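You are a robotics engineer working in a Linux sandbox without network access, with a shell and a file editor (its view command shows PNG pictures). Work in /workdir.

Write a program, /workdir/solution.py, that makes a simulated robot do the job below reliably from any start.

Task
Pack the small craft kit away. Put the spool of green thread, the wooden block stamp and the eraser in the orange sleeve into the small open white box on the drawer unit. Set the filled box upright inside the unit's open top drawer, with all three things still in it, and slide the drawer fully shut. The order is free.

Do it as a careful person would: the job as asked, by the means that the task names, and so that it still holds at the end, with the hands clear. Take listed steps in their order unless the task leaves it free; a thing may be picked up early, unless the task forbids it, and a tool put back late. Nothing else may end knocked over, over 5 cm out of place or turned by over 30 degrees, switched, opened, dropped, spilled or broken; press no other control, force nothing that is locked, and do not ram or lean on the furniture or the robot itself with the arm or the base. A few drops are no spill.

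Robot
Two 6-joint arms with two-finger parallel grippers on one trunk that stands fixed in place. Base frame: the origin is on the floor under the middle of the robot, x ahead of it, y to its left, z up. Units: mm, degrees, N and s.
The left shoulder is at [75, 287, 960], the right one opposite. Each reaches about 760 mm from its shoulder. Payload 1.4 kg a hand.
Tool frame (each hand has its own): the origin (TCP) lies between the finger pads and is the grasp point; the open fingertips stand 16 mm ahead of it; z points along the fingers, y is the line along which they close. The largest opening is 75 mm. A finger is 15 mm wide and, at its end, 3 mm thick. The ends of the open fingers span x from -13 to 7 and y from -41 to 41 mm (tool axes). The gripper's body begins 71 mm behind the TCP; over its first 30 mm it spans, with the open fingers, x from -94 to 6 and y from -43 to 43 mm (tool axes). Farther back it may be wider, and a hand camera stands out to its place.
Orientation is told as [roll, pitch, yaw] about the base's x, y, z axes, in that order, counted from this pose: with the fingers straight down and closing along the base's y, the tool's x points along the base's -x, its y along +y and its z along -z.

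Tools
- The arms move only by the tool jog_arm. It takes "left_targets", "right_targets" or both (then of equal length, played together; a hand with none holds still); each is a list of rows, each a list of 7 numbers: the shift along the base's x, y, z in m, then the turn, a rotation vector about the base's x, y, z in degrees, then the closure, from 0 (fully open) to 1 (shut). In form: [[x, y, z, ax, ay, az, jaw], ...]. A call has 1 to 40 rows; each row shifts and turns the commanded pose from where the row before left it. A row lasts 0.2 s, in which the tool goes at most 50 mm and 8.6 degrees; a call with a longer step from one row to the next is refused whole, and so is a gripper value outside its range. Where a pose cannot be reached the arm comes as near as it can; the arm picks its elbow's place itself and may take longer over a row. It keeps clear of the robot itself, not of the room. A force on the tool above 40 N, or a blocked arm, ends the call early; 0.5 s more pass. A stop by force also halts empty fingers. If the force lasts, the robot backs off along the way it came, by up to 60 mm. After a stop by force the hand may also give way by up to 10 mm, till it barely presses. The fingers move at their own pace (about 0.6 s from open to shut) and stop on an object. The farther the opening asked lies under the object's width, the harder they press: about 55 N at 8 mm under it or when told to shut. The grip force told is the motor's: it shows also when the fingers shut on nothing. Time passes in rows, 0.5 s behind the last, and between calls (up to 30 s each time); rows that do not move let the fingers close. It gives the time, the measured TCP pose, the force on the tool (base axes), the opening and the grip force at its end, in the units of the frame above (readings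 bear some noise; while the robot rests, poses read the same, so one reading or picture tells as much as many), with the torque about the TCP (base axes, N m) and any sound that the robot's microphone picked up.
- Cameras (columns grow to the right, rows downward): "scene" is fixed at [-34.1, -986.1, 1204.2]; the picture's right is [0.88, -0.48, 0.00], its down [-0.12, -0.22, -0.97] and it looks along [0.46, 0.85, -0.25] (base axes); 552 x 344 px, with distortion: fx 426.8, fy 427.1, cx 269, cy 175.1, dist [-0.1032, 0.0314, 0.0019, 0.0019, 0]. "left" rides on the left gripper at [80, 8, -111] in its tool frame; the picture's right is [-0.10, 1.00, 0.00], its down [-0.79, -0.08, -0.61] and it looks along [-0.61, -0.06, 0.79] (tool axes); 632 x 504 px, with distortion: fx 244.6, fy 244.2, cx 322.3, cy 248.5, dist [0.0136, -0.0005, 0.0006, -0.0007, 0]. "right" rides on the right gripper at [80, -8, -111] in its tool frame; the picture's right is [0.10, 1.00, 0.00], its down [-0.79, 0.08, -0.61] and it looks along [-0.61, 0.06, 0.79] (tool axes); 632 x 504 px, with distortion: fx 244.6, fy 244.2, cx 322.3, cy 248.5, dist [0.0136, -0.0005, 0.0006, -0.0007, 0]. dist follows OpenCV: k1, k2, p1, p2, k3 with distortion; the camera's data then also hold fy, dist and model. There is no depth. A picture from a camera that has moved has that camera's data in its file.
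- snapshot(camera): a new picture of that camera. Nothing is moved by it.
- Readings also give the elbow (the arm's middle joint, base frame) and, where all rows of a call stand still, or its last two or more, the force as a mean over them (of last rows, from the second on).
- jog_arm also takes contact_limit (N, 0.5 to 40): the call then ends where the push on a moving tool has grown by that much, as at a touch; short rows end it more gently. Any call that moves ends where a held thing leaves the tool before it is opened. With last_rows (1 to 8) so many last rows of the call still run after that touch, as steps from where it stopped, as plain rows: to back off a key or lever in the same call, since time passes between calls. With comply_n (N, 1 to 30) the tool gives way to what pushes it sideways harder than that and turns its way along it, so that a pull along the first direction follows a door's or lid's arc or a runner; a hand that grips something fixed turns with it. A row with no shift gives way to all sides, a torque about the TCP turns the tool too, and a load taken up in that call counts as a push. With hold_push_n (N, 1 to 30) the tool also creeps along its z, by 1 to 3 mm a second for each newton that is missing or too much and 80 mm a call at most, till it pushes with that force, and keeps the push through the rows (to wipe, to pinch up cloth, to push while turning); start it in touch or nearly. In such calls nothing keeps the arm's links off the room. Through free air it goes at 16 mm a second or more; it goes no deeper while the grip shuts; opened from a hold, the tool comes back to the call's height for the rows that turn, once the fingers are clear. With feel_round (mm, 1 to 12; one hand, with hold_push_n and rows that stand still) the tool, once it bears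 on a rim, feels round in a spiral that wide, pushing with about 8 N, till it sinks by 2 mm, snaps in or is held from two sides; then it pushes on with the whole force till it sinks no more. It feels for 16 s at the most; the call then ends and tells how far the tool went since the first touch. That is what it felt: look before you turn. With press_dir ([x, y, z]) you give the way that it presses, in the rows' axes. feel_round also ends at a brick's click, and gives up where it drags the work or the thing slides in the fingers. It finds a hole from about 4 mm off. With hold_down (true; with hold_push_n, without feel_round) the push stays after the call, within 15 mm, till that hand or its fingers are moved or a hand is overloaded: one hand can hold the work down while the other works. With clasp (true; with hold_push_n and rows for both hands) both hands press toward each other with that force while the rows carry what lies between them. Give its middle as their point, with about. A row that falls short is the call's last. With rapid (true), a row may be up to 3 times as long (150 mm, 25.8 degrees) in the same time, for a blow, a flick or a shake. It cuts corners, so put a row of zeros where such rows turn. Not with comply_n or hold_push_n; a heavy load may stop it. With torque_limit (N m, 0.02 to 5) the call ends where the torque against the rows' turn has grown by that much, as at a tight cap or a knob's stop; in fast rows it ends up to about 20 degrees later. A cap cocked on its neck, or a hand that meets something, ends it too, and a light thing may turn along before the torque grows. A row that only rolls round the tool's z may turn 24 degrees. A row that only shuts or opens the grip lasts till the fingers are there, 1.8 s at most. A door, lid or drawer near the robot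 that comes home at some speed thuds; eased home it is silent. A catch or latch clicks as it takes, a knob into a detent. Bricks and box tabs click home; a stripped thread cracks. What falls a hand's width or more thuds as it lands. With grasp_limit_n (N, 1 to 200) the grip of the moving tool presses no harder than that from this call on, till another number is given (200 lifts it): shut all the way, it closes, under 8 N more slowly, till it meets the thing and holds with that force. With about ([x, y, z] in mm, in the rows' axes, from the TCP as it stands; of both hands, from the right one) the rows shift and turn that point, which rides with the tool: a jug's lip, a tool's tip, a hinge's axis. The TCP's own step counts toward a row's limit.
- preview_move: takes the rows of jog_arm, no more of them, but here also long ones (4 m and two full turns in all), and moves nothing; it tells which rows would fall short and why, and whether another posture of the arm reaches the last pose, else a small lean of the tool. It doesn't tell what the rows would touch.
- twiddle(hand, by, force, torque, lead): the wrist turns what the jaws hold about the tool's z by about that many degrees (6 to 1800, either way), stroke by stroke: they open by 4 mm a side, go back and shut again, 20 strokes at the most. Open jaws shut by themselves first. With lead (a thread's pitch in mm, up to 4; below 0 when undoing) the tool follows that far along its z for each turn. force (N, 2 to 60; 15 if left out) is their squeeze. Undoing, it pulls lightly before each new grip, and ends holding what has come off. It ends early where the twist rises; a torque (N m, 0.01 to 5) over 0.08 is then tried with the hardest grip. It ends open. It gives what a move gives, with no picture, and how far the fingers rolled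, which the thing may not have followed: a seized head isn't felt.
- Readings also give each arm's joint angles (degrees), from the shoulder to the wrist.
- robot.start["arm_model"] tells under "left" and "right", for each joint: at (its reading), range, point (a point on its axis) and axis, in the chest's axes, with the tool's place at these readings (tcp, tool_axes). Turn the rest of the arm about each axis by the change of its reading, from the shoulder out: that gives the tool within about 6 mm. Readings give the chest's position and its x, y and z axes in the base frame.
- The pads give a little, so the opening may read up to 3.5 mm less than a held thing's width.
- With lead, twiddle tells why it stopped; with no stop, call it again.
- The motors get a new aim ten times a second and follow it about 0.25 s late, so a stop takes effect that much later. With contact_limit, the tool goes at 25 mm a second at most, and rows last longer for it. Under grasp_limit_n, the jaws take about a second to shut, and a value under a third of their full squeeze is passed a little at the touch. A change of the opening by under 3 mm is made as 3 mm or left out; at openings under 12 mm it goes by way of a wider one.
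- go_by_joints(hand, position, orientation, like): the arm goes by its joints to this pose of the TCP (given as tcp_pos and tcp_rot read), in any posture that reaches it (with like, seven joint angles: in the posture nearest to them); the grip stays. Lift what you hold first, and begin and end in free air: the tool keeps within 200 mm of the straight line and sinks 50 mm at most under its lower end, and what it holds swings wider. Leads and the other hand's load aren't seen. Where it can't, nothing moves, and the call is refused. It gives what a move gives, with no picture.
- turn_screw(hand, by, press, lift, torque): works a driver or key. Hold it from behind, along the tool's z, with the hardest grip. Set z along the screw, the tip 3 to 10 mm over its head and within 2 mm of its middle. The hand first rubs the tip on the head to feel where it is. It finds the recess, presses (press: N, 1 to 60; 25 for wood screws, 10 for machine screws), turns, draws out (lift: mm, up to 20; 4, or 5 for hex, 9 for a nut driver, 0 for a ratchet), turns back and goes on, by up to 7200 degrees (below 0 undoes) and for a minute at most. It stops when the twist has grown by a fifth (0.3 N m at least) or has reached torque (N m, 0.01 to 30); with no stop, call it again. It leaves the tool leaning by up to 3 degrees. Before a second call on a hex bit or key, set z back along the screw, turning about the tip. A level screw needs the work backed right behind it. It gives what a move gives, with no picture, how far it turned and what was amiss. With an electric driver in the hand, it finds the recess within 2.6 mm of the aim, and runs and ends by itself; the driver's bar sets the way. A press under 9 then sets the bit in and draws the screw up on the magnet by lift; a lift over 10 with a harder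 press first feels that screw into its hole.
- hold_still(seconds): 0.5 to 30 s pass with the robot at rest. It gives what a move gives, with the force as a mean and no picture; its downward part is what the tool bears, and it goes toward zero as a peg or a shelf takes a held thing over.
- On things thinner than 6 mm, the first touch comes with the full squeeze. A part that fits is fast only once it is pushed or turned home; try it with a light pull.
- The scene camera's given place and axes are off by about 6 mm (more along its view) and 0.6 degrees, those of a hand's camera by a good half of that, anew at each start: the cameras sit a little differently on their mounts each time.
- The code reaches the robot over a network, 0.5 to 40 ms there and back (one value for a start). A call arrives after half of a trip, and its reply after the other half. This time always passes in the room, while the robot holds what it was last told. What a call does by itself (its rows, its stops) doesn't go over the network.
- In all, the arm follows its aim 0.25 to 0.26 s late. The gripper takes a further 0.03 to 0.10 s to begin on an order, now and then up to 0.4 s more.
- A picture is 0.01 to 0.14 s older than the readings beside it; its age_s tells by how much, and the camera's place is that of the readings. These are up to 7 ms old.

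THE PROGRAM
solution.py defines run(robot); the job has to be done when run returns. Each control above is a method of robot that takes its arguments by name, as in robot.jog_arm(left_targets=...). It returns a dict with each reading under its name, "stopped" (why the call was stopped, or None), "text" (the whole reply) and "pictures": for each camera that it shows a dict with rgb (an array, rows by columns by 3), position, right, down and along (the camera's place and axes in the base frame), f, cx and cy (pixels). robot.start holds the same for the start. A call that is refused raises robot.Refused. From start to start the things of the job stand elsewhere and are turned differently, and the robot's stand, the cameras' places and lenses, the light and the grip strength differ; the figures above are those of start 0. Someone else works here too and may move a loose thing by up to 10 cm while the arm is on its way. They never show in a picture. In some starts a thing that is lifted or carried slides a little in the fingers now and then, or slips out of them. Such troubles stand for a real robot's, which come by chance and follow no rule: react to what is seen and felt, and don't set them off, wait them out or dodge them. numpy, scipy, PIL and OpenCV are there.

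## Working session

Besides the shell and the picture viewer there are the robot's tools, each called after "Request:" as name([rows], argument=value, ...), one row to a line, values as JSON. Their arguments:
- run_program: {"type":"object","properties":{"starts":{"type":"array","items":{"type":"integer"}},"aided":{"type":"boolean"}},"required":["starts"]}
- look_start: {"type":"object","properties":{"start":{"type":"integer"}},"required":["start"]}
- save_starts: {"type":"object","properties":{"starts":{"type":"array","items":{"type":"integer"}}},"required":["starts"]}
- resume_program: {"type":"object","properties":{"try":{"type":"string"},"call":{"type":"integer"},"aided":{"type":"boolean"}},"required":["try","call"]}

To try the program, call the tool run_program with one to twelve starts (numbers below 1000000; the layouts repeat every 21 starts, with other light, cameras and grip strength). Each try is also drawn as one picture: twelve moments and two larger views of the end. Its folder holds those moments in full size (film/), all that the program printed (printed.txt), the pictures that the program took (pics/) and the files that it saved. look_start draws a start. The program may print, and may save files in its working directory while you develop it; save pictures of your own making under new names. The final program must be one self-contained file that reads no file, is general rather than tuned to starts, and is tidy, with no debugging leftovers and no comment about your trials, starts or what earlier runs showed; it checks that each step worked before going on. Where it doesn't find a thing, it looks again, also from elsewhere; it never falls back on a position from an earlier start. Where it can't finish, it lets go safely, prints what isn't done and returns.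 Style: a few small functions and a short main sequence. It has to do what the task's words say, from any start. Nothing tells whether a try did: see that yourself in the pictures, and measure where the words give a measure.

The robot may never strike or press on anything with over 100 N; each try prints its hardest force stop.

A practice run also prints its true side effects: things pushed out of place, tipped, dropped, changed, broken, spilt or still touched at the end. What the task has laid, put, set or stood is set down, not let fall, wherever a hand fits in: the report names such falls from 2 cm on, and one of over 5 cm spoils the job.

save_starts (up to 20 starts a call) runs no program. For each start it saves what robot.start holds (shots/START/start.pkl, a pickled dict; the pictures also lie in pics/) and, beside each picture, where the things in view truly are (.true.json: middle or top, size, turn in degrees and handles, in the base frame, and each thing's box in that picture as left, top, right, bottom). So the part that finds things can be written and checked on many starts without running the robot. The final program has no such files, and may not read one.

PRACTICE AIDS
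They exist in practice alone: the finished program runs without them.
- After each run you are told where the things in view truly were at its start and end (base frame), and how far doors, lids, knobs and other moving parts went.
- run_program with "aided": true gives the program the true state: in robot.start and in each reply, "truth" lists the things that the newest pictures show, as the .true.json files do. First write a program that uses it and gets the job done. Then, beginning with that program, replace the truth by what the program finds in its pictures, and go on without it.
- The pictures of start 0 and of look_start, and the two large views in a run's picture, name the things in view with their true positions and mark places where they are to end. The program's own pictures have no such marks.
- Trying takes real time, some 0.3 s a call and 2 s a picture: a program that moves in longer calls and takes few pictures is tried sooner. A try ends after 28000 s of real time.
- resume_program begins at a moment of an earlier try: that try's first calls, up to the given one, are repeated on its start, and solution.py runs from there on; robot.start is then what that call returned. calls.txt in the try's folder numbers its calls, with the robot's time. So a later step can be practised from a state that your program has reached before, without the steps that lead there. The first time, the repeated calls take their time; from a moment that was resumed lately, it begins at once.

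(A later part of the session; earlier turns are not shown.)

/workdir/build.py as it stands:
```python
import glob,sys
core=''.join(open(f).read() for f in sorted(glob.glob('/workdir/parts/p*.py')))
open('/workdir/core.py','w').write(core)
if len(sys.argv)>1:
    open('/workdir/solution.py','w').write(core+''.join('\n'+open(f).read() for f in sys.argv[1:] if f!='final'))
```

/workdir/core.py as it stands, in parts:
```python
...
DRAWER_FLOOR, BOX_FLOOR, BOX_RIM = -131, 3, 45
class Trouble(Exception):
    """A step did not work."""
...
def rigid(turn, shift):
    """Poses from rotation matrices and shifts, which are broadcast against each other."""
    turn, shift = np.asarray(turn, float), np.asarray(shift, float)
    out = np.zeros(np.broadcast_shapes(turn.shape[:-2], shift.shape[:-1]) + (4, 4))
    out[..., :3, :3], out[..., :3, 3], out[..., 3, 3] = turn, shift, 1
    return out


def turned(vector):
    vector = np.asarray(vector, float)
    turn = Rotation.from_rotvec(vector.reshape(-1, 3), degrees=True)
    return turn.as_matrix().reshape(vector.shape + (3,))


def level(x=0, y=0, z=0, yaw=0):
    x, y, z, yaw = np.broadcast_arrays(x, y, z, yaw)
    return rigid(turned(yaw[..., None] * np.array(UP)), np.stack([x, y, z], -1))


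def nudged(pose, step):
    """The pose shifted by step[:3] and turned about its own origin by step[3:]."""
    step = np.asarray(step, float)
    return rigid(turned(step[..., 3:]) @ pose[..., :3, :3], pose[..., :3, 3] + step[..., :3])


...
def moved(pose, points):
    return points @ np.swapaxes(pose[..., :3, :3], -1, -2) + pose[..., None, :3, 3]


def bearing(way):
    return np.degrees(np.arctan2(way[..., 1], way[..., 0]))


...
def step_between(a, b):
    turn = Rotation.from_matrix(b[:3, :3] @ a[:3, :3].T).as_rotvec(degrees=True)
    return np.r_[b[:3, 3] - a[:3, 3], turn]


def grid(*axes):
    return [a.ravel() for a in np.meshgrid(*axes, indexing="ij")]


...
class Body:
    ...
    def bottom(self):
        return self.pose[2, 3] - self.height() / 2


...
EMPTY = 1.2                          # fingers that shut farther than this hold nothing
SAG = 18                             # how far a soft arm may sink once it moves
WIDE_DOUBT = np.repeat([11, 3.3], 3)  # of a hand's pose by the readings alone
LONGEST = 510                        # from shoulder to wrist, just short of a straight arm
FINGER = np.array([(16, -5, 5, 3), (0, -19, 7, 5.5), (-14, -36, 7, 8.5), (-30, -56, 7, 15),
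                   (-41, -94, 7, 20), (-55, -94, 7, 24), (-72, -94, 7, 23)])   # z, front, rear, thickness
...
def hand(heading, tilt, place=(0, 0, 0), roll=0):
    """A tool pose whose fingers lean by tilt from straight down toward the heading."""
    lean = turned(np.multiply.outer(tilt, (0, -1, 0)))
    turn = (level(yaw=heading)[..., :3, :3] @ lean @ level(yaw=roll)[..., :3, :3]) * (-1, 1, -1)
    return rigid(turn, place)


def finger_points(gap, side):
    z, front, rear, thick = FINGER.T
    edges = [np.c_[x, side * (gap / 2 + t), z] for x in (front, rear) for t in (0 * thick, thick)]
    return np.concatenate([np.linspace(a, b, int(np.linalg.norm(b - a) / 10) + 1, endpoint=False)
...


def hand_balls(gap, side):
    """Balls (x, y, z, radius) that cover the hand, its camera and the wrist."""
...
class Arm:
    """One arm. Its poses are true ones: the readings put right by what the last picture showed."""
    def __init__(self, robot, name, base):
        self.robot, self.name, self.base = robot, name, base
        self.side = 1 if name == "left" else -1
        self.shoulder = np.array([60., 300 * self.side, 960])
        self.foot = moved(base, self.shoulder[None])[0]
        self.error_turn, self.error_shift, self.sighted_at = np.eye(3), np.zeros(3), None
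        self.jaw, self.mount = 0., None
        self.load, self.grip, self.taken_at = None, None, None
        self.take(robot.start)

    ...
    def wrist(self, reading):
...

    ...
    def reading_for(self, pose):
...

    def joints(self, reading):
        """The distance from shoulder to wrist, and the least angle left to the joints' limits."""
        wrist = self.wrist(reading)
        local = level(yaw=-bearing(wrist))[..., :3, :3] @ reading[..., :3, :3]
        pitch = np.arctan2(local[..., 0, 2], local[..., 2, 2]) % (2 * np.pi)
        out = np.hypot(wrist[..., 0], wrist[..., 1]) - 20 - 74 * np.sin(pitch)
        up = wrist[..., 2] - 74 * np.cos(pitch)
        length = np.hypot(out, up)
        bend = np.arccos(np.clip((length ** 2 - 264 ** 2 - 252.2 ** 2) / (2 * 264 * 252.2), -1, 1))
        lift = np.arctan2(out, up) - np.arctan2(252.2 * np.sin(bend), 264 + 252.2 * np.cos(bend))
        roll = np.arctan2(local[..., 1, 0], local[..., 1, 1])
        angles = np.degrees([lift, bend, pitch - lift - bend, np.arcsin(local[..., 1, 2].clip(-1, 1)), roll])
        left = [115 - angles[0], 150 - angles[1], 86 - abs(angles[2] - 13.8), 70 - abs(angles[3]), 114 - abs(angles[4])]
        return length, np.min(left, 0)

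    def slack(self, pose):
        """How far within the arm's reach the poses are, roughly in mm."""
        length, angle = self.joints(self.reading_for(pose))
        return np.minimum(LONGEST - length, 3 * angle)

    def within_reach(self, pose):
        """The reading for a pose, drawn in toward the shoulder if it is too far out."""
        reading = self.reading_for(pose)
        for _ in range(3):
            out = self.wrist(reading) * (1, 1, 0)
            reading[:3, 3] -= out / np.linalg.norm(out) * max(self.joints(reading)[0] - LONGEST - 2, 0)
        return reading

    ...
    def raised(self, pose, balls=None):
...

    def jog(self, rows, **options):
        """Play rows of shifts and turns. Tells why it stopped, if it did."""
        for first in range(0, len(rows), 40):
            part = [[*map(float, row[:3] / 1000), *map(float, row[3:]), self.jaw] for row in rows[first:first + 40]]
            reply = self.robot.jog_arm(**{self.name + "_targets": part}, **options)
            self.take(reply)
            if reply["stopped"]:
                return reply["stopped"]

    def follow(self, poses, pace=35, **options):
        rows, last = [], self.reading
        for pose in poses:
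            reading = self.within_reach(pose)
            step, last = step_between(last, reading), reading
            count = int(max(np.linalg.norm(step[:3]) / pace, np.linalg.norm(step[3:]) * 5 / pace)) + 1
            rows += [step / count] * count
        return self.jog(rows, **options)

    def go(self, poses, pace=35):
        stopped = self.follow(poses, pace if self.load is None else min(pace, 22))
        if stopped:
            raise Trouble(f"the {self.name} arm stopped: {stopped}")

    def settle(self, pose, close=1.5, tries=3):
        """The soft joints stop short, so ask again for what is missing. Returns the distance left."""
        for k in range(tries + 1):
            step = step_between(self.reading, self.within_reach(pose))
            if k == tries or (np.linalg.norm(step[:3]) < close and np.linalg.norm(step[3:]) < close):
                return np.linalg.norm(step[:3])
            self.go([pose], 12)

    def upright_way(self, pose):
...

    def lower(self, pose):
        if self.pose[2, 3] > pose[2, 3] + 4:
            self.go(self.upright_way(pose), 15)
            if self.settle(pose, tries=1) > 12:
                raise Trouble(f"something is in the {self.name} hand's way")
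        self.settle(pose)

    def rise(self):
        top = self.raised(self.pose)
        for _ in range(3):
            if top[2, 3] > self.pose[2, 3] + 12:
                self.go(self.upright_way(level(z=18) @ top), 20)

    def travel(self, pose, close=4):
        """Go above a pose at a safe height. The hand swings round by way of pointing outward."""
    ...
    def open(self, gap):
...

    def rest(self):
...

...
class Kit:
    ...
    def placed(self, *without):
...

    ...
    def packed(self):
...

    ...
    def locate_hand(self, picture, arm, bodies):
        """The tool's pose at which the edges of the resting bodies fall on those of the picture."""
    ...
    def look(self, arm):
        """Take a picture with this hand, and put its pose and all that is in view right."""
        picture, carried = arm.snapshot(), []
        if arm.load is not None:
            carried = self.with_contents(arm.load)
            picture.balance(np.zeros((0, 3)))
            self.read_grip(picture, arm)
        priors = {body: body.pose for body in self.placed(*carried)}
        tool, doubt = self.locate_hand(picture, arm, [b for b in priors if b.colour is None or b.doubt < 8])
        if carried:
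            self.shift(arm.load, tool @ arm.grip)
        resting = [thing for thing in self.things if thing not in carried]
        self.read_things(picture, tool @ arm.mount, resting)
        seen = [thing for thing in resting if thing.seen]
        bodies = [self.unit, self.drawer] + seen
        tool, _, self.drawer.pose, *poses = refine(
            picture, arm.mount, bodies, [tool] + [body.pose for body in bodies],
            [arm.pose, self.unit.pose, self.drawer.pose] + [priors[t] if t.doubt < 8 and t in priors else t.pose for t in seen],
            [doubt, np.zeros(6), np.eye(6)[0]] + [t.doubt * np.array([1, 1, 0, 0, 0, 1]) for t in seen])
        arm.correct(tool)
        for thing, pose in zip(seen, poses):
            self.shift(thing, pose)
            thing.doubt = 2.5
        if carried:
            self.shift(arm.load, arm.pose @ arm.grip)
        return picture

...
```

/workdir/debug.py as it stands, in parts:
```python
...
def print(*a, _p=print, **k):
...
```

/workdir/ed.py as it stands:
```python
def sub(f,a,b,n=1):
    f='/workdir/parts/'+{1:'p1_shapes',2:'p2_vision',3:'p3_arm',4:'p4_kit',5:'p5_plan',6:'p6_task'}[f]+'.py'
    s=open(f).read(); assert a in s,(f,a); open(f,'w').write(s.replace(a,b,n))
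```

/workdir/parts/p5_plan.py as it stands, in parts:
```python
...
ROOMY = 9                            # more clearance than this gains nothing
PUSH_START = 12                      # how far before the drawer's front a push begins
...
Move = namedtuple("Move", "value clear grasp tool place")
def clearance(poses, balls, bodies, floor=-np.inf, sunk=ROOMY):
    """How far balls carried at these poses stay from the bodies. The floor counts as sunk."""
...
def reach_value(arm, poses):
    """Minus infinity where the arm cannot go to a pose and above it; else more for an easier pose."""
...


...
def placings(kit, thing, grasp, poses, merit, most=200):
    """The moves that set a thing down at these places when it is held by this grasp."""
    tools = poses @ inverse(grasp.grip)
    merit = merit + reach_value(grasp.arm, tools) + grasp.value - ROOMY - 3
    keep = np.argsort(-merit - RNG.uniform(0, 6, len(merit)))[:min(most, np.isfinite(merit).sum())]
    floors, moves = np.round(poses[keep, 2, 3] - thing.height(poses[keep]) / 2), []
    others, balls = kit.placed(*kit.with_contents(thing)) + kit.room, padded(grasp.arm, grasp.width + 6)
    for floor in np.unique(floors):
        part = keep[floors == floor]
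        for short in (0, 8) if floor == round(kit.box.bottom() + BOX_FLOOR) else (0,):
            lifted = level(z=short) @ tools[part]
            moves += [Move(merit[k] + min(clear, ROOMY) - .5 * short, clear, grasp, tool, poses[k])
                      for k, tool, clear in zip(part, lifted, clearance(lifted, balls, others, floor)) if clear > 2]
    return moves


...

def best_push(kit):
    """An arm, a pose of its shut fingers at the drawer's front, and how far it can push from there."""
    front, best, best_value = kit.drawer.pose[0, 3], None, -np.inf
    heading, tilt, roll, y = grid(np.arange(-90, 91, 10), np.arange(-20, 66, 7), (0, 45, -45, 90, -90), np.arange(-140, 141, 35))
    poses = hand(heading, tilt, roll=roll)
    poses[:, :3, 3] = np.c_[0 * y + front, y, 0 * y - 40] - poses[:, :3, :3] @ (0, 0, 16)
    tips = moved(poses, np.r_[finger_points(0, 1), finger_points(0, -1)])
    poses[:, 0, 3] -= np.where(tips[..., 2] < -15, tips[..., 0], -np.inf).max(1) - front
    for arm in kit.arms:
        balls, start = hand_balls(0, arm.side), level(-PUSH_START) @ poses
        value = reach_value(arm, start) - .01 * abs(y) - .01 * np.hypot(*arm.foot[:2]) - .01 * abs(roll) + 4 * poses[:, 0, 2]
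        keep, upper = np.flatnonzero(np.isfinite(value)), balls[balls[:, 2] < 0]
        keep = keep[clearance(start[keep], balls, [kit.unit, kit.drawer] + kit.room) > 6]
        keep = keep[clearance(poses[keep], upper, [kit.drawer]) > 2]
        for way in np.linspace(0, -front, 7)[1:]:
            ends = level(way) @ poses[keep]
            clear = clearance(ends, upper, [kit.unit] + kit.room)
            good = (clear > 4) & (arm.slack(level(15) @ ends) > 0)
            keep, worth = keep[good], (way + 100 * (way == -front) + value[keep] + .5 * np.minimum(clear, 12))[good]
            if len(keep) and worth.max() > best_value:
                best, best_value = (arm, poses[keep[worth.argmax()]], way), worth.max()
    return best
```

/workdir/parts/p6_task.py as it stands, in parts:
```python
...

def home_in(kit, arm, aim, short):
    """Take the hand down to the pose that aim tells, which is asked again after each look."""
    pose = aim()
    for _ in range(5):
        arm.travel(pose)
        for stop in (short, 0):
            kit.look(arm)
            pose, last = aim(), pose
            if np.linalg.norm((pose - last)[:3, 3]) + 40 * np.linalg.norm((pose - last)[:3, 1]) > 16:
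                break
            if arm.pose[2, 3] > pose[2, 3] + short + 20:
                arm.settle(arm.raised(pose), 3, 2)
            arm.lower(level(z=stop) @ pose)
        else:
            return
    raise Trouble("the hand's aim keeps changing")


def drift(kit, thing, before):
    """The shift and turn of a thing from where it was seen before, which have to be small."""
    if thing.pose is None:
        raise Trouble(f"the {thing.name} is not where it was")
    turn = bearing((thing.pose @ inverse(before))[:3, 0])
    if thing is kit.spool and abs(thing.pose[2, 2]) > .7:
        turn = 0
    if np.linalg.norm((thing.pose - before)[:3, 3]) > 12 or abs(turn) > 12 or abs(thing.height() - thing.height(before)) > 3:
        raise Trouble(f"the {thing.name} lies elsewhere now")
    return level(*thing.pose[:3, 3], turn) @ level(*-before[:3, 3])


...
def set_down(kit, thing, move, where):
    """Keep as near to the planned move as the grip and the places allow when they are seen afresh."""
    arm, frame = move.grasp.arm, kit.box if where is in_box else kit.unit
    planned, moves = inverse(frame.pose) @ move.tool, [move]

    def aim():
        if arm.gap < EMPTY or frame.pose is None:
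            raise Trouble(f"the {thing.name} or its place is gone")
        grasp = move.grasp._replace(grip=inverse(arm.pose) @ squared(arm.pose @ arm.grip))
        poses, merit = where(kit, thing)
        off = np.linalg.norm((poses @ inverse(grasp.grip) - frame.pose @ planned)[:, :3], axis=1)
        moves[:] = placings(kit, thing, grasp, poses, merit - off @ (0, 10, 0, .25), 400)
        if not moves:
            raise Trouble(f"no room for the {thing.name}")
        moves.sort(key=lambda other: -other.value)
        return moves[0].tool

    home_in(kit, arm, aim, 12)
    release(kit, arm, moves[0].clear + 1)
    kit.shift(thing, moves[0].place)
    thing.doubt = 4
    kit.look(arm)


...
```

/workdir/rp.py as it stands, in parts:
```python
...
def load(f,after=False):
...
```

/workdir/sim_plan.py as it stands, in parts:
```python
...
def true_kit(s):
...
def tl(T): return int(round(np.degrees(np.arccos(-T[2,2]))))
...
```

```bash
cd /workdir && python - <<'E'
import pickle,numpy as np
np.set_printoptions(precision=2,suppress=True,linewidth=170,formatter={'float':lambda v:'%5.2f'%v})
for s in 0,1:
    d=pickle.load(open(f'runs/011_start{s}/exp.pkl','rb'))
    print('start',s)
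    for i,(n,t,c,q,j,tm) in enumerate(d):
        if s==1 and not (30<=i<46 or i>57): continue
        if s==0 and (15<i<30 or 46<i): continue
        print(n[0],'%5s'%t,c-q, np.round(q).astype(int) if t=='go' else '', np.round(j) if t=='go' else '')
E
```

```text
start 0
l    go [ 0.21  0.49 -0.15 -0.51 -0.13  0.11] [-16  18  73  80  -3 -16] [16.00 18.00  0.00 87.00 66.00 93.00 16.00]
l  hold [ 0.06  0.45 -0.11 -0.52 -0.14  0.07]  
l   2.5 [ 0.19  0.90 -0.05  0.38  0.38  0.20]  
l  hold [ 0.12  0.92 -0.09  0.39  0.38  0.23]  
l  hold [ 0.15  0.96 -0.14  0.40  0.38  0.25]  
l     2 [-0.17  0.19 -0.27 -0.20 -0.11 -0.16]  
l   1.5 [-0.17 -0.21 -0.58 -0.17 -0.19 -0.38]  
l     1 [-0.16 -0.72 -0.21 -0.48 -0.34  0.01]  
l   0.5 [-0.34 -0.55 -0.26 -0.43 -0.50 -0.42]  
l     0 [-0.09 -0.58 -0.49 -0.20 -0.25  0.07]  
l  -0.5 [-0.25 -0.50 -0.68 -0.04 -0.39 -0.37]  
l    -1 [-0.21 -0.54 -0.34 -0.34 -0.30 -0.12]  
l  -2.5 [-0.20 -0.45 -0.67 -0.28 -0.50 -0.09]  
l  hold [-0.22 -0.36 -0.67 -0.14 -0.54 -0.13]  
l     0 [ 0.31  0.88 -0.06  0.33  0.34  0.54]  
l   2.5 [ 0.28 -0.75  0.32 -0.44  0.43 -0.14]  
l   2.5 [ 0.13  0.37  0.38  0.30  0.42  0.49]  
l  hold [ 0.11  0.48 -0.57  0.35  0.38  0.20]  
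l  hold [ 0.10  0.73 -1.12  0.75  0.38  0.19]  
l     2 [-0.18 -0.25  0.73 -0.22 -0.05 -0.07]  
l   1.5 [-0.26 -0.30 -1.18  0.22 -0.36 -0.49]  
l     1 [-0.24 -0.38  0.41 -0.41 -0.51 -0.22]  
l   0.5 [-0.25 -0.10  0.74 -0.77 -0.40 -0.26]  
l     0 [-0.07 -0.73  0.32  0.23 -0.18 -0.30]  
l  -0.5 [-0.15 -1.28 -0.14 -0.43 -0.09 -0.13]  
l    -1 [-0.17 -0.81 -0.71  0.04 -0.05 -0.10]  
l  -2.5 [-0.23  0.41 -0.58  0.51 -0.40 -0.41]  
l  hold [-0.25  0.21 -0.26  0.20 -0.52 -0.46]  
l     0 [ 0.12  1.09 -0.12  0.74  0.17  0.15]  
l   2.5 [ 0.12 -1.49  1.38 -0.96  0.18 -0.18]  
l  hold [ 0.06 -1.49  1.83 -1.28  0.13 -0.18]  
l  hold [ 0.06 -1.33  1.45 -0.98  0.15 -0.20]  
l     2 [-0.14 -0.77  0.10 -0.26  0.02  0.25]  
start 1
l   2.5 [ 0.19 -0.48  2.57 -0.82  0.25  0.32]  
l  hold [ 0.15 -0.40  2.28 -0.70  0.21  0.30]  
l  hold [ 0.15 -0.38  2.19 -0.64  0.21  0.30]  
l     2 [-0.14 -2.15  4.31 -2.51 -0.10 -0.12]  
l   1.5 [-0.12 -1.86  2.16 -1.58 -0.13 -0.20]  
l     1 [-0.14 -1.49  1.28 -1.01 -0.16 -0.21]  
l   0.5 [-0.17 -1.67  2.72 -1.50 -0.28 -0.11]  
l     0 [-0.09 -1.22  0.10 -0.39 -0.15 -0.07]  
l  -0.5 [-0.08 -0.30  0.63 -0.47  0.12 -0.24]  
l    -1 [-0.10 -0.64  0.25 -0.03 -0.30 -0.52]  
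l  -2.5 [-0.10 -1.17  0.06 -0.42 -0.34 -0.29]  
l  hold [-0.08 -0.98 -0.29 -0.16 -0.30 -0.30]  
l     0 [ 0.22  1.68 -1.89  1.50  0.35  0.49]  
l   2.5 [ 0.09 -0.69 -1.30  0.67  0.32 -0.48]  
l  hold [ 0.15 -0.75 -1.15  0.58  0.37 -0.45]  
l  hold [ 0.15 -0.76 -1.11  0.55  0.37 -0.45]  
r  hold [ 0.09  1.56 -2.60  1.38  0.35  0.39]  
r   2.5 [ 0.09  0.36  1.78 -0.95  0.30  0.17]  
r  hold [ 0.11  0.39  1.51 -0.80  0.40  0.23]  
r  hold [ 0.07  0.32  1.64 -0.87  0.28  0.21]  
r     2 [-0.12 -0.67  1.52 -1.45 -0.04 -0.18]  
r   1.5 [-0.17 -1.25  0.98 -0.19  0.14 -0.01]  
r     1 [-0.13 -0.62 -1.05  0.15 -0.22 -0.29]  
r   0.5 [-0.09 -0.81 -0.31 -0.20 -0.18  0.04]  
r     0 [-0.17 -0.54  0.33 -0.73 -0.26 -0.18]  
r  -0.5 [-0.08 -0.13 -1.51  0.59 -0.02 -0.14]  
r    -1 [-0.19  0.03  0.79 -0.52 -0.41 -0.14]  
r  -2.5 [-0.04 -0.93  1.52 -0.93 -0.04 -0.04]  
r  hold [-0.05 -1.42  2.40 -1.52 -0.03 -0.06]  
r     0 [ 0.30  0.22 -0.95  0.56  0.36  0.15]  
r  back [-0.27 -0.40  0.21  0.07 -0.29 -0.47]  
```

```bash
cd /workdir && python - <<'E'
import pickle,numpy as np
np.set_printoptions(precision=2,suppress=True,linewidth=170,formatter={'float':lambda v:'%5.2f'%v})
def tip(q):
    a=np.radians(np.cumsum(q[1:4])); L=np.array([264,252.2,74+166.3]); return np.array([L@np.sin(a)+44*np.cos(a[2]),L@np.cos(a)-44*np.sin(a[2])])
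for s in 0,:
    d=pickle.load(open(f'runs/011_start{s}/exp.pkl','rb'))
    for i,(n,t,c,q,j,tm) in enumerate(d):
        if not (i<12 or 28<=i<58): continue
        m=np.array([-j[0],j[1],j[3]-13.8,j[4]+13.8,90-j[5],-j[6]])
        print(n[0],'%5s'%t,(c-m)[1:4],(q-m)[1:4],'rz',tip(c)-tip(m),tip(q)-tip(m), m[1:4])
E
```

```text
l    go [ 0.50 -0.14 -0.59] [ 0.01  0.01 -0.08] rz [ 3.15 -2.32] [ 0.31 -0.13] [18.00 73.00 79.60]
l  hold [ 0.50 -0.14 -0.59] [ 0.05 -0.04 -0.07] rz [ 3.15 -2.32] [ 0.48 -0.13] [18.00 73.00 79.60]
l   2.5 [ 0.90 -0.04  0.31] [ 0.00  0.01 -0.07] rz [-1.43 -4.56] [ 0.24 -0.09] [20.10 75.40 81.20]
l  hold [ 1.00 -0.04  0.31] [ 0.08  0.04 -0.08] rz [-1.47 -5.10] [ 0.10 -0.63] [20.00 75.40 81.20]
l  hold [ 1.00 -0.04  0.31] [ 0.04  0.10 -0.09] rz [-1.47 -5.10] [-0.08 -0.63] [20.00 75.40 81.20]
l     2 [ 0.20 -0.24 -0.19] [ 0.01  0.02  0.01] rz [ 1.87 -0.26] [-0.16 -0.16] [20.30 75.10 81.20]
l   1.5 [-0.20 -0.64 -0.09] [ 0.01 -0.06  0.08] rz [ 3.41  3.61] [-0.04  0.24] [20.20 75.00 80.60]
l     1 [-0.70 -0.24 -0.49] [ 0.02 -0.04 -0.01] rz [ 3.34  4.75] [ 0.20  0.03] [20.20 74.10 80.50]
l   0.5 [-0.50 -0.24 -0.49] [ 0.05  0.02 -0.07] rz [ 3.24  3.75] [ 0.18 -0.39] [19.50 73.60 80.00]
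l     0 [-0.60 -0.44 -0.29] [-0.01  0.05 -0.09] rz [ 3.22  5.33] [ 0.15 -0.16] [19.10 73.30 79.30]
l  -0.5 [-0.50 -0.64 -0.19] [ 0.01  0.03 -0.15] rz [ 3.58  5.75] [ 0.50 -0.18] [18.50 73.00 78.70]
l    -1 [-0.50 -0.34 -0.39] [ 0.05 -0.00 -0.05] rz [ 3.05  4.55] [ 0.25 -0.26] [18.00 72.20 78.40]
l    go [ 2.42 -3.50  2.31] [ 0.09 -0.23  0.20] rz [ 0.49 -8.95] [-0.07  0.04] [62.40 19.10 42.70]
l  hold [ 1.92 -2.90  1.61] [-0.02  0.23 -0.24] rz [ 1.30 -5.52] [ 0.17 -0.74] [62.90 18.50 43.40]
l   2.5 [ 0.52  0.00  0.51] [ 0.14 -0.38  0.21] rz [-2.36 -7.10] [ 0.26  0.50] [66.80 18.10 47.00]
l  hold [ 0.62 -0.90  0.61] [ 0.14 -0.32  0.25] rz [-0.10 -2.21] [-0.03  0.09] [66.70 19.00 46.90]
l  hold [ 0.62 -0.90  0.61] [-0.11  0.22 -0.15] rz [-0.10 -2.21] [-0.04  0.09] [66.70 19.00 46.90]
l     2 [-0.08  0.50 -0.09] [ 0.17 -0.23  0.13] rz [-1.05 -2.33] [ 0.04 -0.63] [66.90 17.10 47.10]
l   1.5 [-0.48 -0.80  0.01] [-0.19  0.39 -0.22] rz [ 2.75 11.09] [-0.21 -0.05] [66.80 17.90 46.50]
l     1 [-0.38  0.40 -0.49] [-0.00 -0.00 -0.08] rz [ 0.82  2.87] [ 0.26  0.27] [66.20 16.20 46.50]
l   0.5 [ 0.02  0.60 -0.69] [ 0.11 -0.13  0.08] rz [ 0.68 -2.54] [ 0.03 -0.55] [65.30 15.50 46.20]
l     0 [-0.78  0.50  0.11] [-0.06  0.19 -0.12] rz [-1.18  5.02] [-0.05 -0.34] [65.60 15.10 44.90]
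l  -0.5 [-1.08 -0.60 -0.19] [ 0.19 -0.46  0.24] rz [ 2.30 17.45] [ 0.26  0.43] [65.40 15.70 44.70]
l    -1 [-0.58 -1.10  0.31] [ 0.22 -0.39  0.26] rz [ 1.48 13.95] [ 0.03 -0.48] [64.40 15.70 43.70]
l  -2.5 [ 0.32 -0.40  0.41] [-0.10  0.18 -0.11] rz [-0.27 -2.03] [-0.06  0.11] [62.00 13.50 42.10]
l  hold [ 0.32 -0.50  0.31] [ 0.10 -0.24  0.11] rz [ 0.15 -0.93] [ 0.15  0.22] [62.00 13.60 42.20]
l     0 [ 1.02  0.00  0.71] [-0.08  0.13 -0.04] rz [-2.38 -13.83] [-0.15  0.05] [63.80 15.60 44.30]
l   2.5 [-1.38  1.30 -0.89] [ 0.10 -0.08  0.06] rz [-0.08  9.04] [-0.03 -0.76] [63.70 16.80 43.40]
l  hold [-1.28  1.40 -0.99] [ 0.21 -0.43  0.29] rz [-0.03  7.45] [ 0.05 -0.14] [63.60 16.70 43.50]
l  hold [-1.28  1.40 -0.99] [ 0.04 -0.05 -0.02] rz [-0.03  7.45] [ 0.15 -0.04] [63.60 16.70 43.50]
l     2 [-0.58 -0.20 -0.09] [ 0.18 -0.30  0.17] rz [ 0.83  8.47] [ 0.14 -0.37] [63.40 17.80 43.10]
l   1.5 [-0.38 -0.60  0.41] [ 0.22 -0.48  0.29] rz [ 0.25  7.60] [ 0.19  0.12] [63.70 17.70 43.10]
l     1 [ 0.72  0.20 -0.09] [ 0.16 -0.35  0.16] rz [-0.28 -9.44] [ 0.27  0.24] [63.10 16.40 44.10]
l   0.5 [ 0.22 -0.10  0.21] [ 0.04  0.05 -0.10] rz [-0.46 -2.38] [ 0.17 -0.48] [64.10 16.20 44.30]
l     0 [ 0.72 -0.20  0.11] [ 0.10 -0.12  0.06] rz [-0.09 -7.09] [ 0.08 -0.46] [64.10 15.80 44.90]
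l  -0.5 [ 0.52  0.20  0.21] [ 0.13 -0.24  0.03] rz [-1.28 -8.02] [ 0.40  0.15] [64.80 14.90 45.30]
l    -1 [ 0.52 -0.80  0.71] [-0.01  0.04 -0.03] rz [-0.54 -2.18] [ 0.02 -0.02] [65.30 15.40 45.30]
l  -2.5 [ 1.42 -1.50  1.11] [ 0.04 -0.12  0.11] rz [-0.71 -8.57] [-0.10  0.01] [65.90 14.60 46.40]
l  hold [ 1.42 -1.40  1.01] [ 0.06  0.02 -0.04] rz [-0.64 -9.00] [ 0.03 -0.73] [65.90 14.50 46.50]
l     0 [-1.18  2.60 -1.59] [-0.07  0.21 -0.19] rz [-0.62 -0.66] [ 0.15 -0.10] [66.00 13.00 46.60]
l  back [-0.90  0.93  0.17] [-0.04  0.10 -0.04] rz [-4.96  0.12] [-0.24 -0.27] [ 1.90 80.70 97.20]
r    go [ 0.42 -1.40  1.31] [-0.05  0.02 -0.08] rz [-0.85  1.57] [ 0.19  0.60] [64.40 17.00 43.70]
```

```bash
cd /workdir && python - <<'E'
import pickle,numpy as np
np.set_printoptions(precision=2,suppress=True,linewidth=170,formatter={'float':lambda v:'%5.2f'%v})
for s in 0,1:
    d=pickle.load(open(f'runs/011_start{s}/exp.pkl','rb'))
    L=np.array([c-q for n,t,c,q,j,tm in d]); pat=np.array([1,-1,1,-1,1,-1])
    up=L[[2,3,4,14]].mean(0); dn=L[7:14].mean(0); up2=L[[15,16,17,27]].mean(0); dn2=L[21:27].mean(0)
    print(s,(up-dn)/2,(up2-dn2)/2*pat)
E
python - <<'E'
from ed import sub
sub(3,'''    def joints(self, reading):
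        """The distance from shoulder to wrist, and the least angle left to the joints' limits."""
''','''    def joints(self, reading):
        """The six joint angles at these readings, and the distance from shoulder to wrist."""
''')
sub(3,'''        angles = np.degrees([lift, bend, pitch - lift - bend, np.arcsin(local[..., 1, 2].clip(-1, 1)), roll])
        left = [115 - angles[0], 150 - angles[1], 86 - abs(angles[2] - 13.8), 70 - abs(angles[3]), 114 - abs(angles[4])]
        return length, np.min(left, 0)
''','''        angles = [lift, bend, pitch - lift - bend, -np.arcsin(local[..., 1, 2].clip(-1, 1)), roll]
        return np.stack([bearing(wrist), *np.degrees(angles)], -1), length

    def reading_at(self, angles):
        pitches = np.cumsum(angles[1:4])
        turn = turned((0, 0, angles[0])) @ turned((0, pitches[2], 0)) @ turned((angles[4], 0, 0)) @ turned((0, 0, angles[5]))
        out, up = np.sin(np.radians([pitches, pitches + 90])) @ (264, 252.2, 74)
        return rigid(turn, self.shoulder + turned((0, 0, angles[0])) @ (20 + out, 0, up) + turn @ (44, 0, 166.3))
''')
sub(3,'''        length, angle = self.joints(self.reading_for(pose))
        return np.minimum(LONGEST - length, 3 * angle)
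''','''        angles, length = self.joints(self.reading_for(pose))
        return np.minimum(LONGEST - length, 3 * (JOINT_RANGE - abs(angles - JOINT_MIDDLE)).min(-1))
''')
sub(3,"max(self.joints(reading)[0] - LONGEST - 2, 0)","max(self.joints(reading)[1] - LONGEST - 2, 0)")
sub(3,'''FINGER = np.array(''','''JOINT_MIDDLE, JOINT_RANGE = np.array([(0, 0, 0, 13.8, 0, 0), (150, 115, 150, 86, 70, 114)])
PLAY = np.array([.17, .7, .25, .33, .33, .22])       # how far friction keeps each joint behind its aim
FINGER = np.array(''')
sub(3,'''        rows, last = [], self.reading
        for pose in poses:
            reading = self.within_reach(pose)
            step, last = step_between(last, reading), reading
            count = int(max(np.linalg.norm(step[:3]) / pace, np.linalg.norm(step[3:]) * 5 / pace)) + 1
            rows += [step / count] * count
        return self.jog(rows, **options)
''','''        """Move through poses, with each joint's aim led by its play in the way that it turns."""
        way = [self.reading]
        for reading in map(self.within_reach, poses):
            step = step_between(way[-1], reading)
            count = int(max(np.linalg.norm(step[:3]) / pace, np.linalg.norm(step[3:]) * 5 / pace)) + 1
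            way += list(nudged(way[-1], np.linspace(0, step, count + 1)[1:]))
        angles, aims = self.joints(np.array(way))[0], []
        for now, turn in zip(angles, np.diff(angles, axis=0, prepend=angles[:1])):
            self.lead = np.clip(self.lead + 10 * turn, -PLAY, PLAY)
            aims.append(self.reading_at(now + self.lead))
        return self.jog([step_between(a, b) for a, b in zip(aims, aims[1:])], **options)
''')
sub(3,"self.jaw, self.mount = 0., None","self.jaw, self.mount, self.lead = 0., None, np.zeros(6)")
sub(3,"def follow(self, poses, pace=35,","def follow(self, poses, pace=26,")
sub(3,"def go(self, poses, pace=35)","def go(self, poses, pace=26)")
E
cat > exp1.py <<'E'
def run(robot):
    global PLAY
    np.set_printoptions(precision=1,suppress=True,linewidth=170,formatter={'float':lambda v:'%5.1f'%v})
    arm=Arm(robot,'left',np.eye(4)); P=PLAY.copy(); f=open('log.txt','w')
    def go(T,pace=15):
        arm.go(arm.upright_way(T),pace); a=step_between(T,arm.reading); arm.rest(); b=step_between(T,arm.reading)
        return '%5.1f(%5.1f) %4.1f|'%(b[2],a[2],np.hypot(*b[:2]))
    for r,t in (480,20),(690,50),(745,55):
        T=hand(-10,t,(r,200,930)); print(r,arm.joints(T)[1].round(),file=f)
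        for k in 0,1:
            PLAY=P*k; out=[]
            for d in [(0,0,70),(0,0,12),(-3,1,0),(2,-1,0),(-2,0,2),(0,0,50),(3,3,0)]:
                if d[2]==70: arm.go([level(-30,20,50)@T])
                out.append(go(level(*d)@T))
            print(k,*out,file=f,flush=True)
E
python build.py exp1.py
```

```text
0 [ 0.20  0.72  0.20  0.32  0.39  0.23] [ 0.25  0.66  0.29  0.23  0.37  0.27]
1 [ 0.12  0.61  0.34  0.27  0.24  0.20] [ 0.23  0.41  0.09  0.18  0.30  0.32]
```

Request:
run_program(starts=[0,1])

```text
start 0: the program ran to its end; ended at 106 s after 90 calls; force stops 0; side effects: none; picture: runs/012_start0/film.png
truly, at the start (base frame, mm): thread spool middle [699.0, -114.0, 801.0], turned -1.0 degrees; storage box middle [733.0, -1.0, 802.0], turned -165.0 degrees; wood block stamp middle [562.0, -57.0, 793.0], turned -13.0 degrees; eraser middle [708.0, 125.0, 786.0], turned -43.0 degrees; top craft drawer unit drawer inside top [491.0, -30.0, 649.0], turned -90.0 degrees; top craft drawer unit drawer middle [408.0, -30.0, 680.0], slid to 240.0 (shut 0.0, open 335.0); punch plunger middle [409.0, -380.0, 800.0], slid to -0.0 (shut 0.0, open 16.0); punch lever middle [441.0, -380.0, 808.0], turned to -9.0 degrees (shut -9.0, open 2.0); circle punch middle [441.0, -380.0, 784.0], turned -90.0 degrees
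truly, at the end (base frame, mm): thread spool middle [699.0, -114.0, 801.0], turned -1.0 degrees; storage box middle [733.0, -1.0, 802.0], turned -165.0 degrees; wood block stamp middle [562.0, -57.0, 793.0], turned -13.0 degrees; eraser middle [708.0, 125.0, 786.0], turned -43.0 degrees; top craft drawer unit drawer inside top [491.0, -30.0, 649.0], turned -90.0 degrees; top craft drawer unit drawer middle [408.0, -30.0, 680.0], slid to 240.0 (shut 0.0, open 335.0); punch plunger middle [409.0, -380.0, 800.0], slid to -0.0 (shut 0.0, open 16.0); punch lever middle [441.0, -380.0, 808.0], turned to -9.0 degrees (shut -9.0, open 2.0); circle punch middle [441.0, -380.0, 784.0], turned -90.0 degrees; second craft drawer unit drawer middle [648.0, -30.0, 557.0], slid to 0.0 (shut 0.0, open 335.0)
truly, parts that move: top craft drawer unit drawer slides from 0 (shut) to 335 (open) mm: 240 at the start, 240 to 240 on the way, 240 at the end; punch plunger slides from 0 (shut) to 16 (open) mm: -0 at the start, -0 to -0 on the way, -0 at the end; punch lever turns from -9 (shut) to 2 (open) degrees: -9 at the start, -9 to -9 on the way, -9 at the end; second craft drawer unit drawer slides from 0 (shut) to 335 (open) mm: 0 at the start, 0 to 0 on the way, 0 at the end

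start 1: the program ran to its end; ended at 103 s after 90 calls; force stops 0; side effects: none; picture: runs/012_start1/film.png
truly, at the start (base frame, mm): thread spool middle [684.0, -128.0, 801.0], turned 43.0 degrees; storage box middle [708.0, 14.0, 802.0], turned -7.0 degrees; wood block stamp middle [612.0, -110.0, 793.0], turned 28.0 degrees; eraser middle [696.0, 168.0, 786.0], turned 136.0 degrees; top craft drawer unit drawer inside top [541.0, 20.0, 649.0], turned -90.0 degrees; top craft drawer unit drawer middle [458.0, 20.0, 680.0], slid to 240.0 (shut 0.0, open 335.0); punch plunger middle [459.0, -330.0, 800.0], slid to -0.0 (shut 0.0, open 16.0); punch lever middle [491.0, -330.0, 808.0], turned to -9.0 degrees (shut -9.0, open 2.0); orange card strip middle [475.0, -540.0, 760.0], its own corners [[407.0, -569.0, 760.0], [547.0, -556.0, 760.0], [543.0, -511.0, 760.0], [403.0, -524.0, 760.0]], 100% lying open; circle punch middle [491.0, -330.0, 784.0], turned -90.0 degrees; brown kraft card middle [485.0, -665.0, 760.0], its own corners [[408.0, -714.0, 760.0], [556.0, -721.0, 760.0], [562.0, -616.0, 760.0], [414.0, -609.0, 760.0]], 100% lying open; press crank middle [649.0, -485.0, 863.0], turned to 0.0 degrees (shut 0.0, open 360.0)
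truly, at the end (base frame, mm): thread spool middle [684.0, -128.0, 801.0], turned 43.0 degrees; storage box middle [708.0, 14.0, 802.0], turned -7.0 degrees; wood block stamp middle [612.0, -110.0, 793.0], turned 28.0 degrees; eraser middle [696.0, 168.0, 786.0], turned 136.0 degrees; top craft drawer unit drawer inside top [541.0, 20.0, 649.0], turned -90.0 degrees; top craft drawer unit drawer middle [458.0, 20.0, 680.0], slid to 240.0 (shut 0.0, open 335.0); punch plunger middle [459.0, -330.0, 800.0], slid to -0.0 (shut 0.0, open 16.0); punch lever middle [491.0, -330.0, 808.0], turned to -9.0 degrees (shut -9.0, open 2.0); orange card strip middle [475.0, -540.0, 760.0], its own corners [[407.0, -569.0, 760.0], [547.0, -556.0, 760.0], [543.0, -511.0, 760.0], [403.0, -524.0, 760.0]], 100% lying open; circle punch middle [491.0, -330.0, 784.0], turned -90.0 degrees; second craft drawer unit drawer middle [698.0, 20.0, 557.0], slid to 0.0 (shut 0.0, open 335.0); brown kraft card middle [485.0, -665.0, 760.0], its own corners [[408.0, -714.0, 760.0], [556.0, -721.0, 760.0], [562.0, -616.0, 760.0], [414.0, -609.0, 760.0]], 100% lying open; press crank middle [649.0, -485.0, 863.0], turned to 0.0 degrees (shut 0.0, open 360.0)
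truly, parts that move: top craft drawer unit drawer slides from 0 (shut) to 335 (open) mm: 240 at the start, 240 to 240 on the way, 240 at the end; punch plunger slides from 0 (shut) to 16 (open) mm: -0 at the start, -0 to -0 on the way, -0 at the end; punch lever turns from -9 (shut) to 2 (open) degrees: -9 at the start, -9 to -9 on the way, -9 at the end; press crank turns from 0 (shut) to 360 (open) degrees: 0 at the start, 0 to 0 on the way, 0 at the end; second craft drawer unit drawer slides from 0 (shut) to 335 (open) mm: 0 at the start, 0 to 0 on the way, 0 at the end
```

```bash
cd /workdir && cat runs/012_start0/log.txt runs/012_start1/log.txt
```

```text
480 427.0
0   0.7(  0.7)  4.7|  -6.9( -6.9)  1.9|  -0.1(  0.0)  1.3|   4.2(  4.3)  1.6|   1.9(  2.0)  3.4|  -1.8( -2.5)  3.0|   7.0(  7.0)  4.0|
1  -0.6( -0.7)  1.8|   1.2(  1.2)  2.2|  -2.5( -2.3)  0.9|   0.3(  1.1)  1.3|   1.0(  1.2)  2.4|  -1.9( -2.0)  3.0|   1.3(  1.4)  2.3|
690 488.0
0   5.4( 18.3)  5.3| -19.0(-19.6)  0.7|   3.1(  3.3)  1.7|   9.4(  9.3)  1.8|   5.2(  5.2)  1.5|  -1.9( -2.3)  0.3| -15.1(-15.4)  2.2|
1  -2.2(  4.1)  5.0|   7.5(  9.3)  3.9|  -6.9( -7.1)  2.8|   6.1(  7.2)  1.2|  -1.7( -1.5)  2.9|  -0.1( -0.3)  1.4|  -3.8( -3.6)  0.9|
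745 521.0
0 -13.0( -7.4) 38.0|  16.1( 16.2) 12.0|  -1.8( -1.7)  4.1| -20.1(-23.8) 14.0|  18.2( 13.8)  5.0| -14.7(-13.3) 26.8|  13.3( 13.1) 15.8|
1  -8.5( -8.2) 35.2|  12.5( 12.8) 11.5| -10.4(-10.4)  8.2|  -6.6(  1.3) 12.6|  -1.3(  1.3)  7.0|  10.8( 13.5) 26.5|  -0.6( -4.6) 10.4|
480 427.0
0   1.5(  1.2)  2.9|  -0.8( -0.3)  2.2|  -7.3( -7.2)  1.9|  -0.9( -1.1)  1.8|  -1.7( -1.6)  1.6|   4.9(  4.5)  0.7|   7.0(  7.1)  1.9|
1  -4.3( -4.5)  1.4|   2.8(  2.7)  0.3|   1.0(  1.2)  0.4|  -1.6( -1.6)  2.0|  -2.6( -2.6)  2.0|   1.9(  1.9)  4.6|  -0.7( -0.7)  0.7|
690 488.0
0   1.0(  4.0)  1.3| -12.4(-12.2)  1.8|   0.5(  0.8)  0.5|  18.2( 18.0)  1.8|   2.8(  3.1)  2.7|  -5.3( -5.4)  3.0| -11.0(-11.1)  2.3|
1   1.7(  2.6)  3.7|  -4.8( -4.5)  1.2|   1.9(  2.1)  1.6|   2.1(  2.1)  2.8|   7.0(  7.1)  1.7|  -5.7( -5.9)  0.4|  -6.4( -6.5)  0.8|
745 521.0
0  -8.5( -9.0) 37.2|   4.4(  1.4) 13.0| -18.9(-18.7)  8.0|   1.0(  1.2) 10.1|   0.7(  1.1)  8.3|   1.4(  1.6) 23.7|  14.3( 20.3) 14.9|
1   9.3(  7.1) 36.7| -13.9(-13.0) 11.3|   0.5(  0.4)  8.0|   8.5(  8.4)  9.3| -12.9( -9.5) 10.5|  17.8( 17.0) 25.7| -20.2( -4.9) 11.3|
```

```bash
cd /workdir && python - <<'E'
from ed import sub
sub(3,'''        if self.pose[2, 3] > pose[2, 3] + 4:
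            self.go(self.upright_way(pose), 15)
            if self.settle(pose, tries=1) > 12:
                raise Trouble(f"something is in the {self.name} hand's way")
        self.settle(pose)
''','''        """Go straight down to a pose; if something is in the way, go back."""
        self.trail, lead = [], self.lead
        for most in (26, 13, 8):
            if self.pose[2, 3] > pose[2, 3] + 3:
                self.go(self.upright_way(pose), 15)
            if self.pose[2, 3] > pose[2, 3] + most:
                self.jog(-np.array(self.trail[::-1]))
                self.lead = lead
                raise Trouble(f"something is in the {self.name} hand's way")
''')
sub(3,'''        for first in range(0, len(rows), 40):
''','''        self.trail += list(rows)
        for first in range(0, len(rows), 40):
''')
sub(3,"self.jaw, self.mount, self.lead = 0., None, np.zeros(6)","self.jaw, self.mount, self.lead, self.trail = 0., None, np.zeros(6), []")
sub(3,'''    def settle(self, pose, close=1.5, tries=3):
        """The soft joints stop short, so ask again for what is missing. Returns the distance left."""
        for k in range(tries + 1):
            step = step_between(self.reading, self.within_reach(pose))
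            if k == tries or (np.linalg.norm(step[:3]) < close and np.linalg.norm(step[3:]) < close):
                return np.linalg.norm(step[:3])
            self.go([pose], 12)
''','''    def settle(self, pose, close=2, tries=3):
        """The soft joints miss their aim, so ask again for what is missing."""
        for _ in range(tries):
            step = step_between(self.reading, self.within_reach(pose))
            if np.linalg.norm(step * (1, 1, .6, 1, 1, 1)) > close:
                self.go([pose], 12)
''')
sub(3,"SAG = 18 ","SAG = 10 ")
sub(3,"self.go(self.upright_way(level(z=18) @ top), 20)","self.go(self.upright_way(level(z=SAG) @ top), 20)")
sub(4,'''        priors = {body: body.pose for body in self.placed(*carried)}
        tool, doubt = self.locate_hand(picture, arm, [b for b in priors if b.colour is None or b.doubt < 8])
''','''        priors = {body: body.pose for body in self.placed(*carried)}
        insides = {item: item.inside for item in self.packed()}
        tool, doubt = self.locate_hand(picture, arm, [b for b in priors if b.colour is None or b.doubt < 8])
''')
sub(4,'''        seen = [thing for thing in resting if thing.seen]
''','''        priors.update({item: self.box.pose @ insides[item] for item in self.packed() if item in insides and self.box.seen})
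        seen = [thing for thing in resting if thing.seen]
''')
sub(5,'''        for short in (0, 8) if floor == round(kit.box.bottom() + BOX_FLOOR) else (0,):
            lifted = level(z=short) @ tools[part]
            moves += [Move(merit[k] + min(clear, ROOMY) - .5 * short, clear, grasp, tool, poses[k])
                      for k, tool, clear in zip(part, lifted, clearance(lifted, balls, others, floor)) if clear > 2]
    return moves
''','''        for short in (0, 6, 12, 24, 36):
            lifted = level(z=short) @ tools[part]
            clears = clearance(lifted, balls, others, floor)
            moves += [Move(merit[k] + min(clear, ROOMY) - .5 * short - 15 * (short > 15), clear, grasp, tool, poses[k])
                      for k, tool, clear in zip(part, lifted, clears) if clear > 2]
            if floor != round(kit.box.bottom() + BOX_FLOOR) or clears.max() > ROOMY:
                break
    return moves
''')
sub(5,'''    """The moves that set a thing down at these places when it is held by this grasp."""''','''    """The moves that set a thing down at these places, or as far into the box as the hand fits."""''')
s=open('parts/p5_plan.py').read()
i=s.index('def best_push')
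s=s[:i]+'''def touching(points, heading, tilt, roll):
    """Poses that bring the middle of the shut fingertips to these points."""
    poses = hand(heading, tilt, roll=roll)
    poses[:, :3, 3] = points - poses[:, :3, :3] @ (0, 0, 16)
    return poses


def best_push(kit):
    """An arm, a pose of its shut fingertips at the drawer's front, and how far it can push from there."""
    front, best, best_value = kit.drawer.pose[0, 3], None, -np.inf
    heading, tilt, roll, y = grid(np.arange(-90, 91, 10), np.arange(-20, 66, 7), (0, 45, -45, 90, -90), np.arange(-140, 141, 35))
    poses = touching(np.c_[0 * y + front, y, 0 * y - 45], heading, tilt, roll)
    fingers = np.r_[finger_points(0, 1), finger_points(0, -1)]
    ahead = moved(poses, fingers)[..., 0] - front
    poses[:, 0, 3] -= ahead[:, fingers[:, 2] > 15].max(1)
    tips_first = ahead[:, fingers[:, 2] > 15].max(1) + 1 > ahead[:, fingers[:, 2] > -35].max(1)
    for arm in kit.arms:
        balls, start = hand_balls(0, arm.side), level(-PUSH_START) @ poses
        value = reach_value(arm, start) - .01 * abs(y) - .01 * np.hypot(*arm.foot[:2]) - .01 * abs(roll) + 4 * poses[:, 0, 2]
        keep, upper = np.flatnonzero(np.isfinite(value) & tips_first), balls[balls[:, 2] < -35]
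        keep = keep[clearance(start[keep], balls, [kit.unit, kit.drawer] + kit.room) > 6]
        keep = keep[clearance(poses[keep], upper, [kit.drawer]) > 2]
        for way in np.linspace(0, -front, 7)[1:]:
            ends = level(way) @ poses[keep]
            clear = clearance(ends, upper, [kit.unit] + kit.room)
            good = (clear > 6) & (arm.slack(level(25) @ ends) > 0)
            keep, worth = keep[good], (way + 100 * (way == -front) + value[keep] + .5 * np.minimum(clear, 15))[good]
            if len(keep) and worth.max() > best_value:
                best, best_value = (arm, poses[keep[worth.argmax()]], way), worth.max()
    return best
'''
open('parts/p5_plan.py','w').write(s)
s=open('parts/p6_task.py').read()
i,j=s.index('def home_in'),s.index('def drift')
s=s[:i]+'''def home_in(kit, arm, aim, short):
    """Bring the hand to just short of the pose that aim tells, which is asked again after each look."""
    pose = aim()
    for _ in range(5):
        arm.travel(pose)
        for high in True, False:
            kit.look(arm)
            pose, last = aim(), pose
            if np.linalg.norm((pose - last)[:3, 3]) + 40 * np.linalg.norm((pose - last)[:3, 1]) > 16:
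                break
            if high:
                arm.settle(arm.raised(pose), 4, 2)
                arm.lower(level(z=short) @ pose)
            arm.settle(level(z=short) @ pose, 3 if high else 2)
        else:
            return pose
    raise Trouble("the hand's aim keeps changing")


'''+s[j:]
s=s.replace('''    home_in(kit, arm, aim, 12)
''','''    arm.lower(level(z=2) @ home_in(kit, arm, aim, 13))
''')
open('parts/p6_task.py','w').write(s)
E
cat > /tmp/push.py <<'E'
import sys; sys.path.insert(0,'/workdir')
from sim_plan import *
for s in 0,1,2,3,7,8,9,14,15:
    k=true_kit(s); print(s,end=' '); t=time.time()
    for i in range(3):
        p=best_push(k)
        if p is None: print('NOPUSH',end=''); break
        a,T,w=p
        print(f'push[{a.name[0]} t{tl(T)} h{bearing(T[:3,2]):.0f} y{T[1,3]:.0f} {w:.0f} q{a.joints(a.reading_for(T))[0].round()}]',end=' '); k.drawer.pose=level(w)@k.drawer.pose
        if k.drawer.pose[0,3]>-1: break
    print('%.1f'%(time.time()-t))
E
python /tmp/push.py; python sim_plan.py 3 7 11 12 16 17
```

```text
0 push[r t22 h50 y-5 200 q[ 56.  28. 117.  12.   2. -40.]] push[r t64 h-0 y0 40 q[ 44.  51. 104. -32.  38.  23.]] 0.5
1 push[l t22 h-50 y5 240 q[-52.  32. 115.  11.  -1.  88.]] 0.2
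2 push[l t64 h10 y-72 240 q[-54.  61.  76.  76. -58. -83.]] 0.2
3 push[l t22 h-50 y5 200 q[-57.  29. 115.  14.  -2.  39.]] push[l t64 h-0 y0 40 q[-45.  52. 102. -30. -39. -23.]] 0.8
7 push[r t64 h50 y-11 240 q[ 34.  47. 132. -62. -14.  -7.]] 0.2
8 NOPUSH0.2
9 push[r t22 h50 y-5 200 q[ 50.  23. 127.   8.  -0. -45.]] push[r t64 h-0 y0 40 q[ 38.  49. 113. -40.  33.  19.]] 0.4
14 push[l t43 h-10 y-138 240 q[-60.  62.  56.  66. -43. -52.]] 0.2
15 push[l t22 h-0 y-105 240 q[-42.  31. 115.  33. -22.   3.]] 0.1
3 (-41)sta>near[r t50 w32 g-4 v-6 c10 f-0+0 35,-160] (-30)sta>box[r t40 w32 g-0 v0 c9 f3+0 12,12] (-27)era>box[l t60 w22 g-1 v-2 c10 f30+0 12,8] (-inf)FAIL ['spool'] box>drawer[l t40 w3 g-0 v-0 c12 f-131+0 -112,-45] push[l t22 h-84 5 200] push[l t64 h0 0 40] 6s
7 (-35)box>near[r t60 w3 g-3 v-23 c28 f0+0 73,38] (-30)sta>near[r t65 w32 g-2 v-20 c10 f0+0 35,-100] (-31)era>near[l t45 w22 g-0 v-11 c10 f0+0 39,144] (-32)sta>box[r t60 w32 g-2 v-18 c2 f3+12 12,12] (-16)spo>near[r t55 w28 g-1 v-17 c11 f-0+0 30,-66] (-17)era>box[l t60 w22 g-2 v-6 c10 f30+0 8,11] (-13)spo>box[r t60 w28 g-1 v-13 c3 f3+12 -36,-18] box>drawer[l t55 w3 g-5 v-5 c16 f-131+0 -136,-30] push[r t64 h50 -11 240] 12s
11 (-31)box>near[r t35 w3 g-0 v-12 c27 f0+0 73,-2] (-31)sta>box[r t30 w32 g0 v-1 c8 f3+0 18,0] (-27)era>box[l t50 w22 g-1 v-2 c10 f30+0 14,0] (-inf)FAIL ['spool'] box>drawer[r t30 w3 g0 v0 c12 f-131+0 -124,15] push[r t22 h84 -5 200] push[r t64 h0 0 40] 5s
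12 (-83)sta>near[r t60 w32 g-1 v-11 c10 f0+0 35,0] (-inf)era>near[r t50 w22 g-3 v-12 c10 f0+0 39,124] (-inf)FAIL ['stamp', 'eraser', 'spool'] FAIL box push[r t22 h69 -35 240] 3s
16 (-58)box>near[l t40 w3 g-0 v-44 c27 f0+0 73,-2] (-61)sta>near[r t50 w54 g-4 v-8 c10 f0+0 35,120] (-50)sta>box[l t40 w32 g-0 v0 c9 f3+0 12,6] (-inf)FAIL ['eraser', 'spool'] box>drawer[l t40 w3 g-0 v-0 c12 f-131+0 -112,45] push[l t22 h-84 5 200] push[l t64 h0 0 40] 3s
17 (-32)box>near[l t30 w3 g0 v-38 c27 f0+0 73,-2] (-30)spo>box[r t55 w28 g-1 v-0 c10 f3+0 -30,-6] (-29)sta>box[r t25 w32 g-5 v-4 c9 f3+0 24,0] (-inf)FAIL ['eraser'] box>drawer[r t25 w3 g0 v0 c26 f-131+0 -136,30] NOPUSH4s
```

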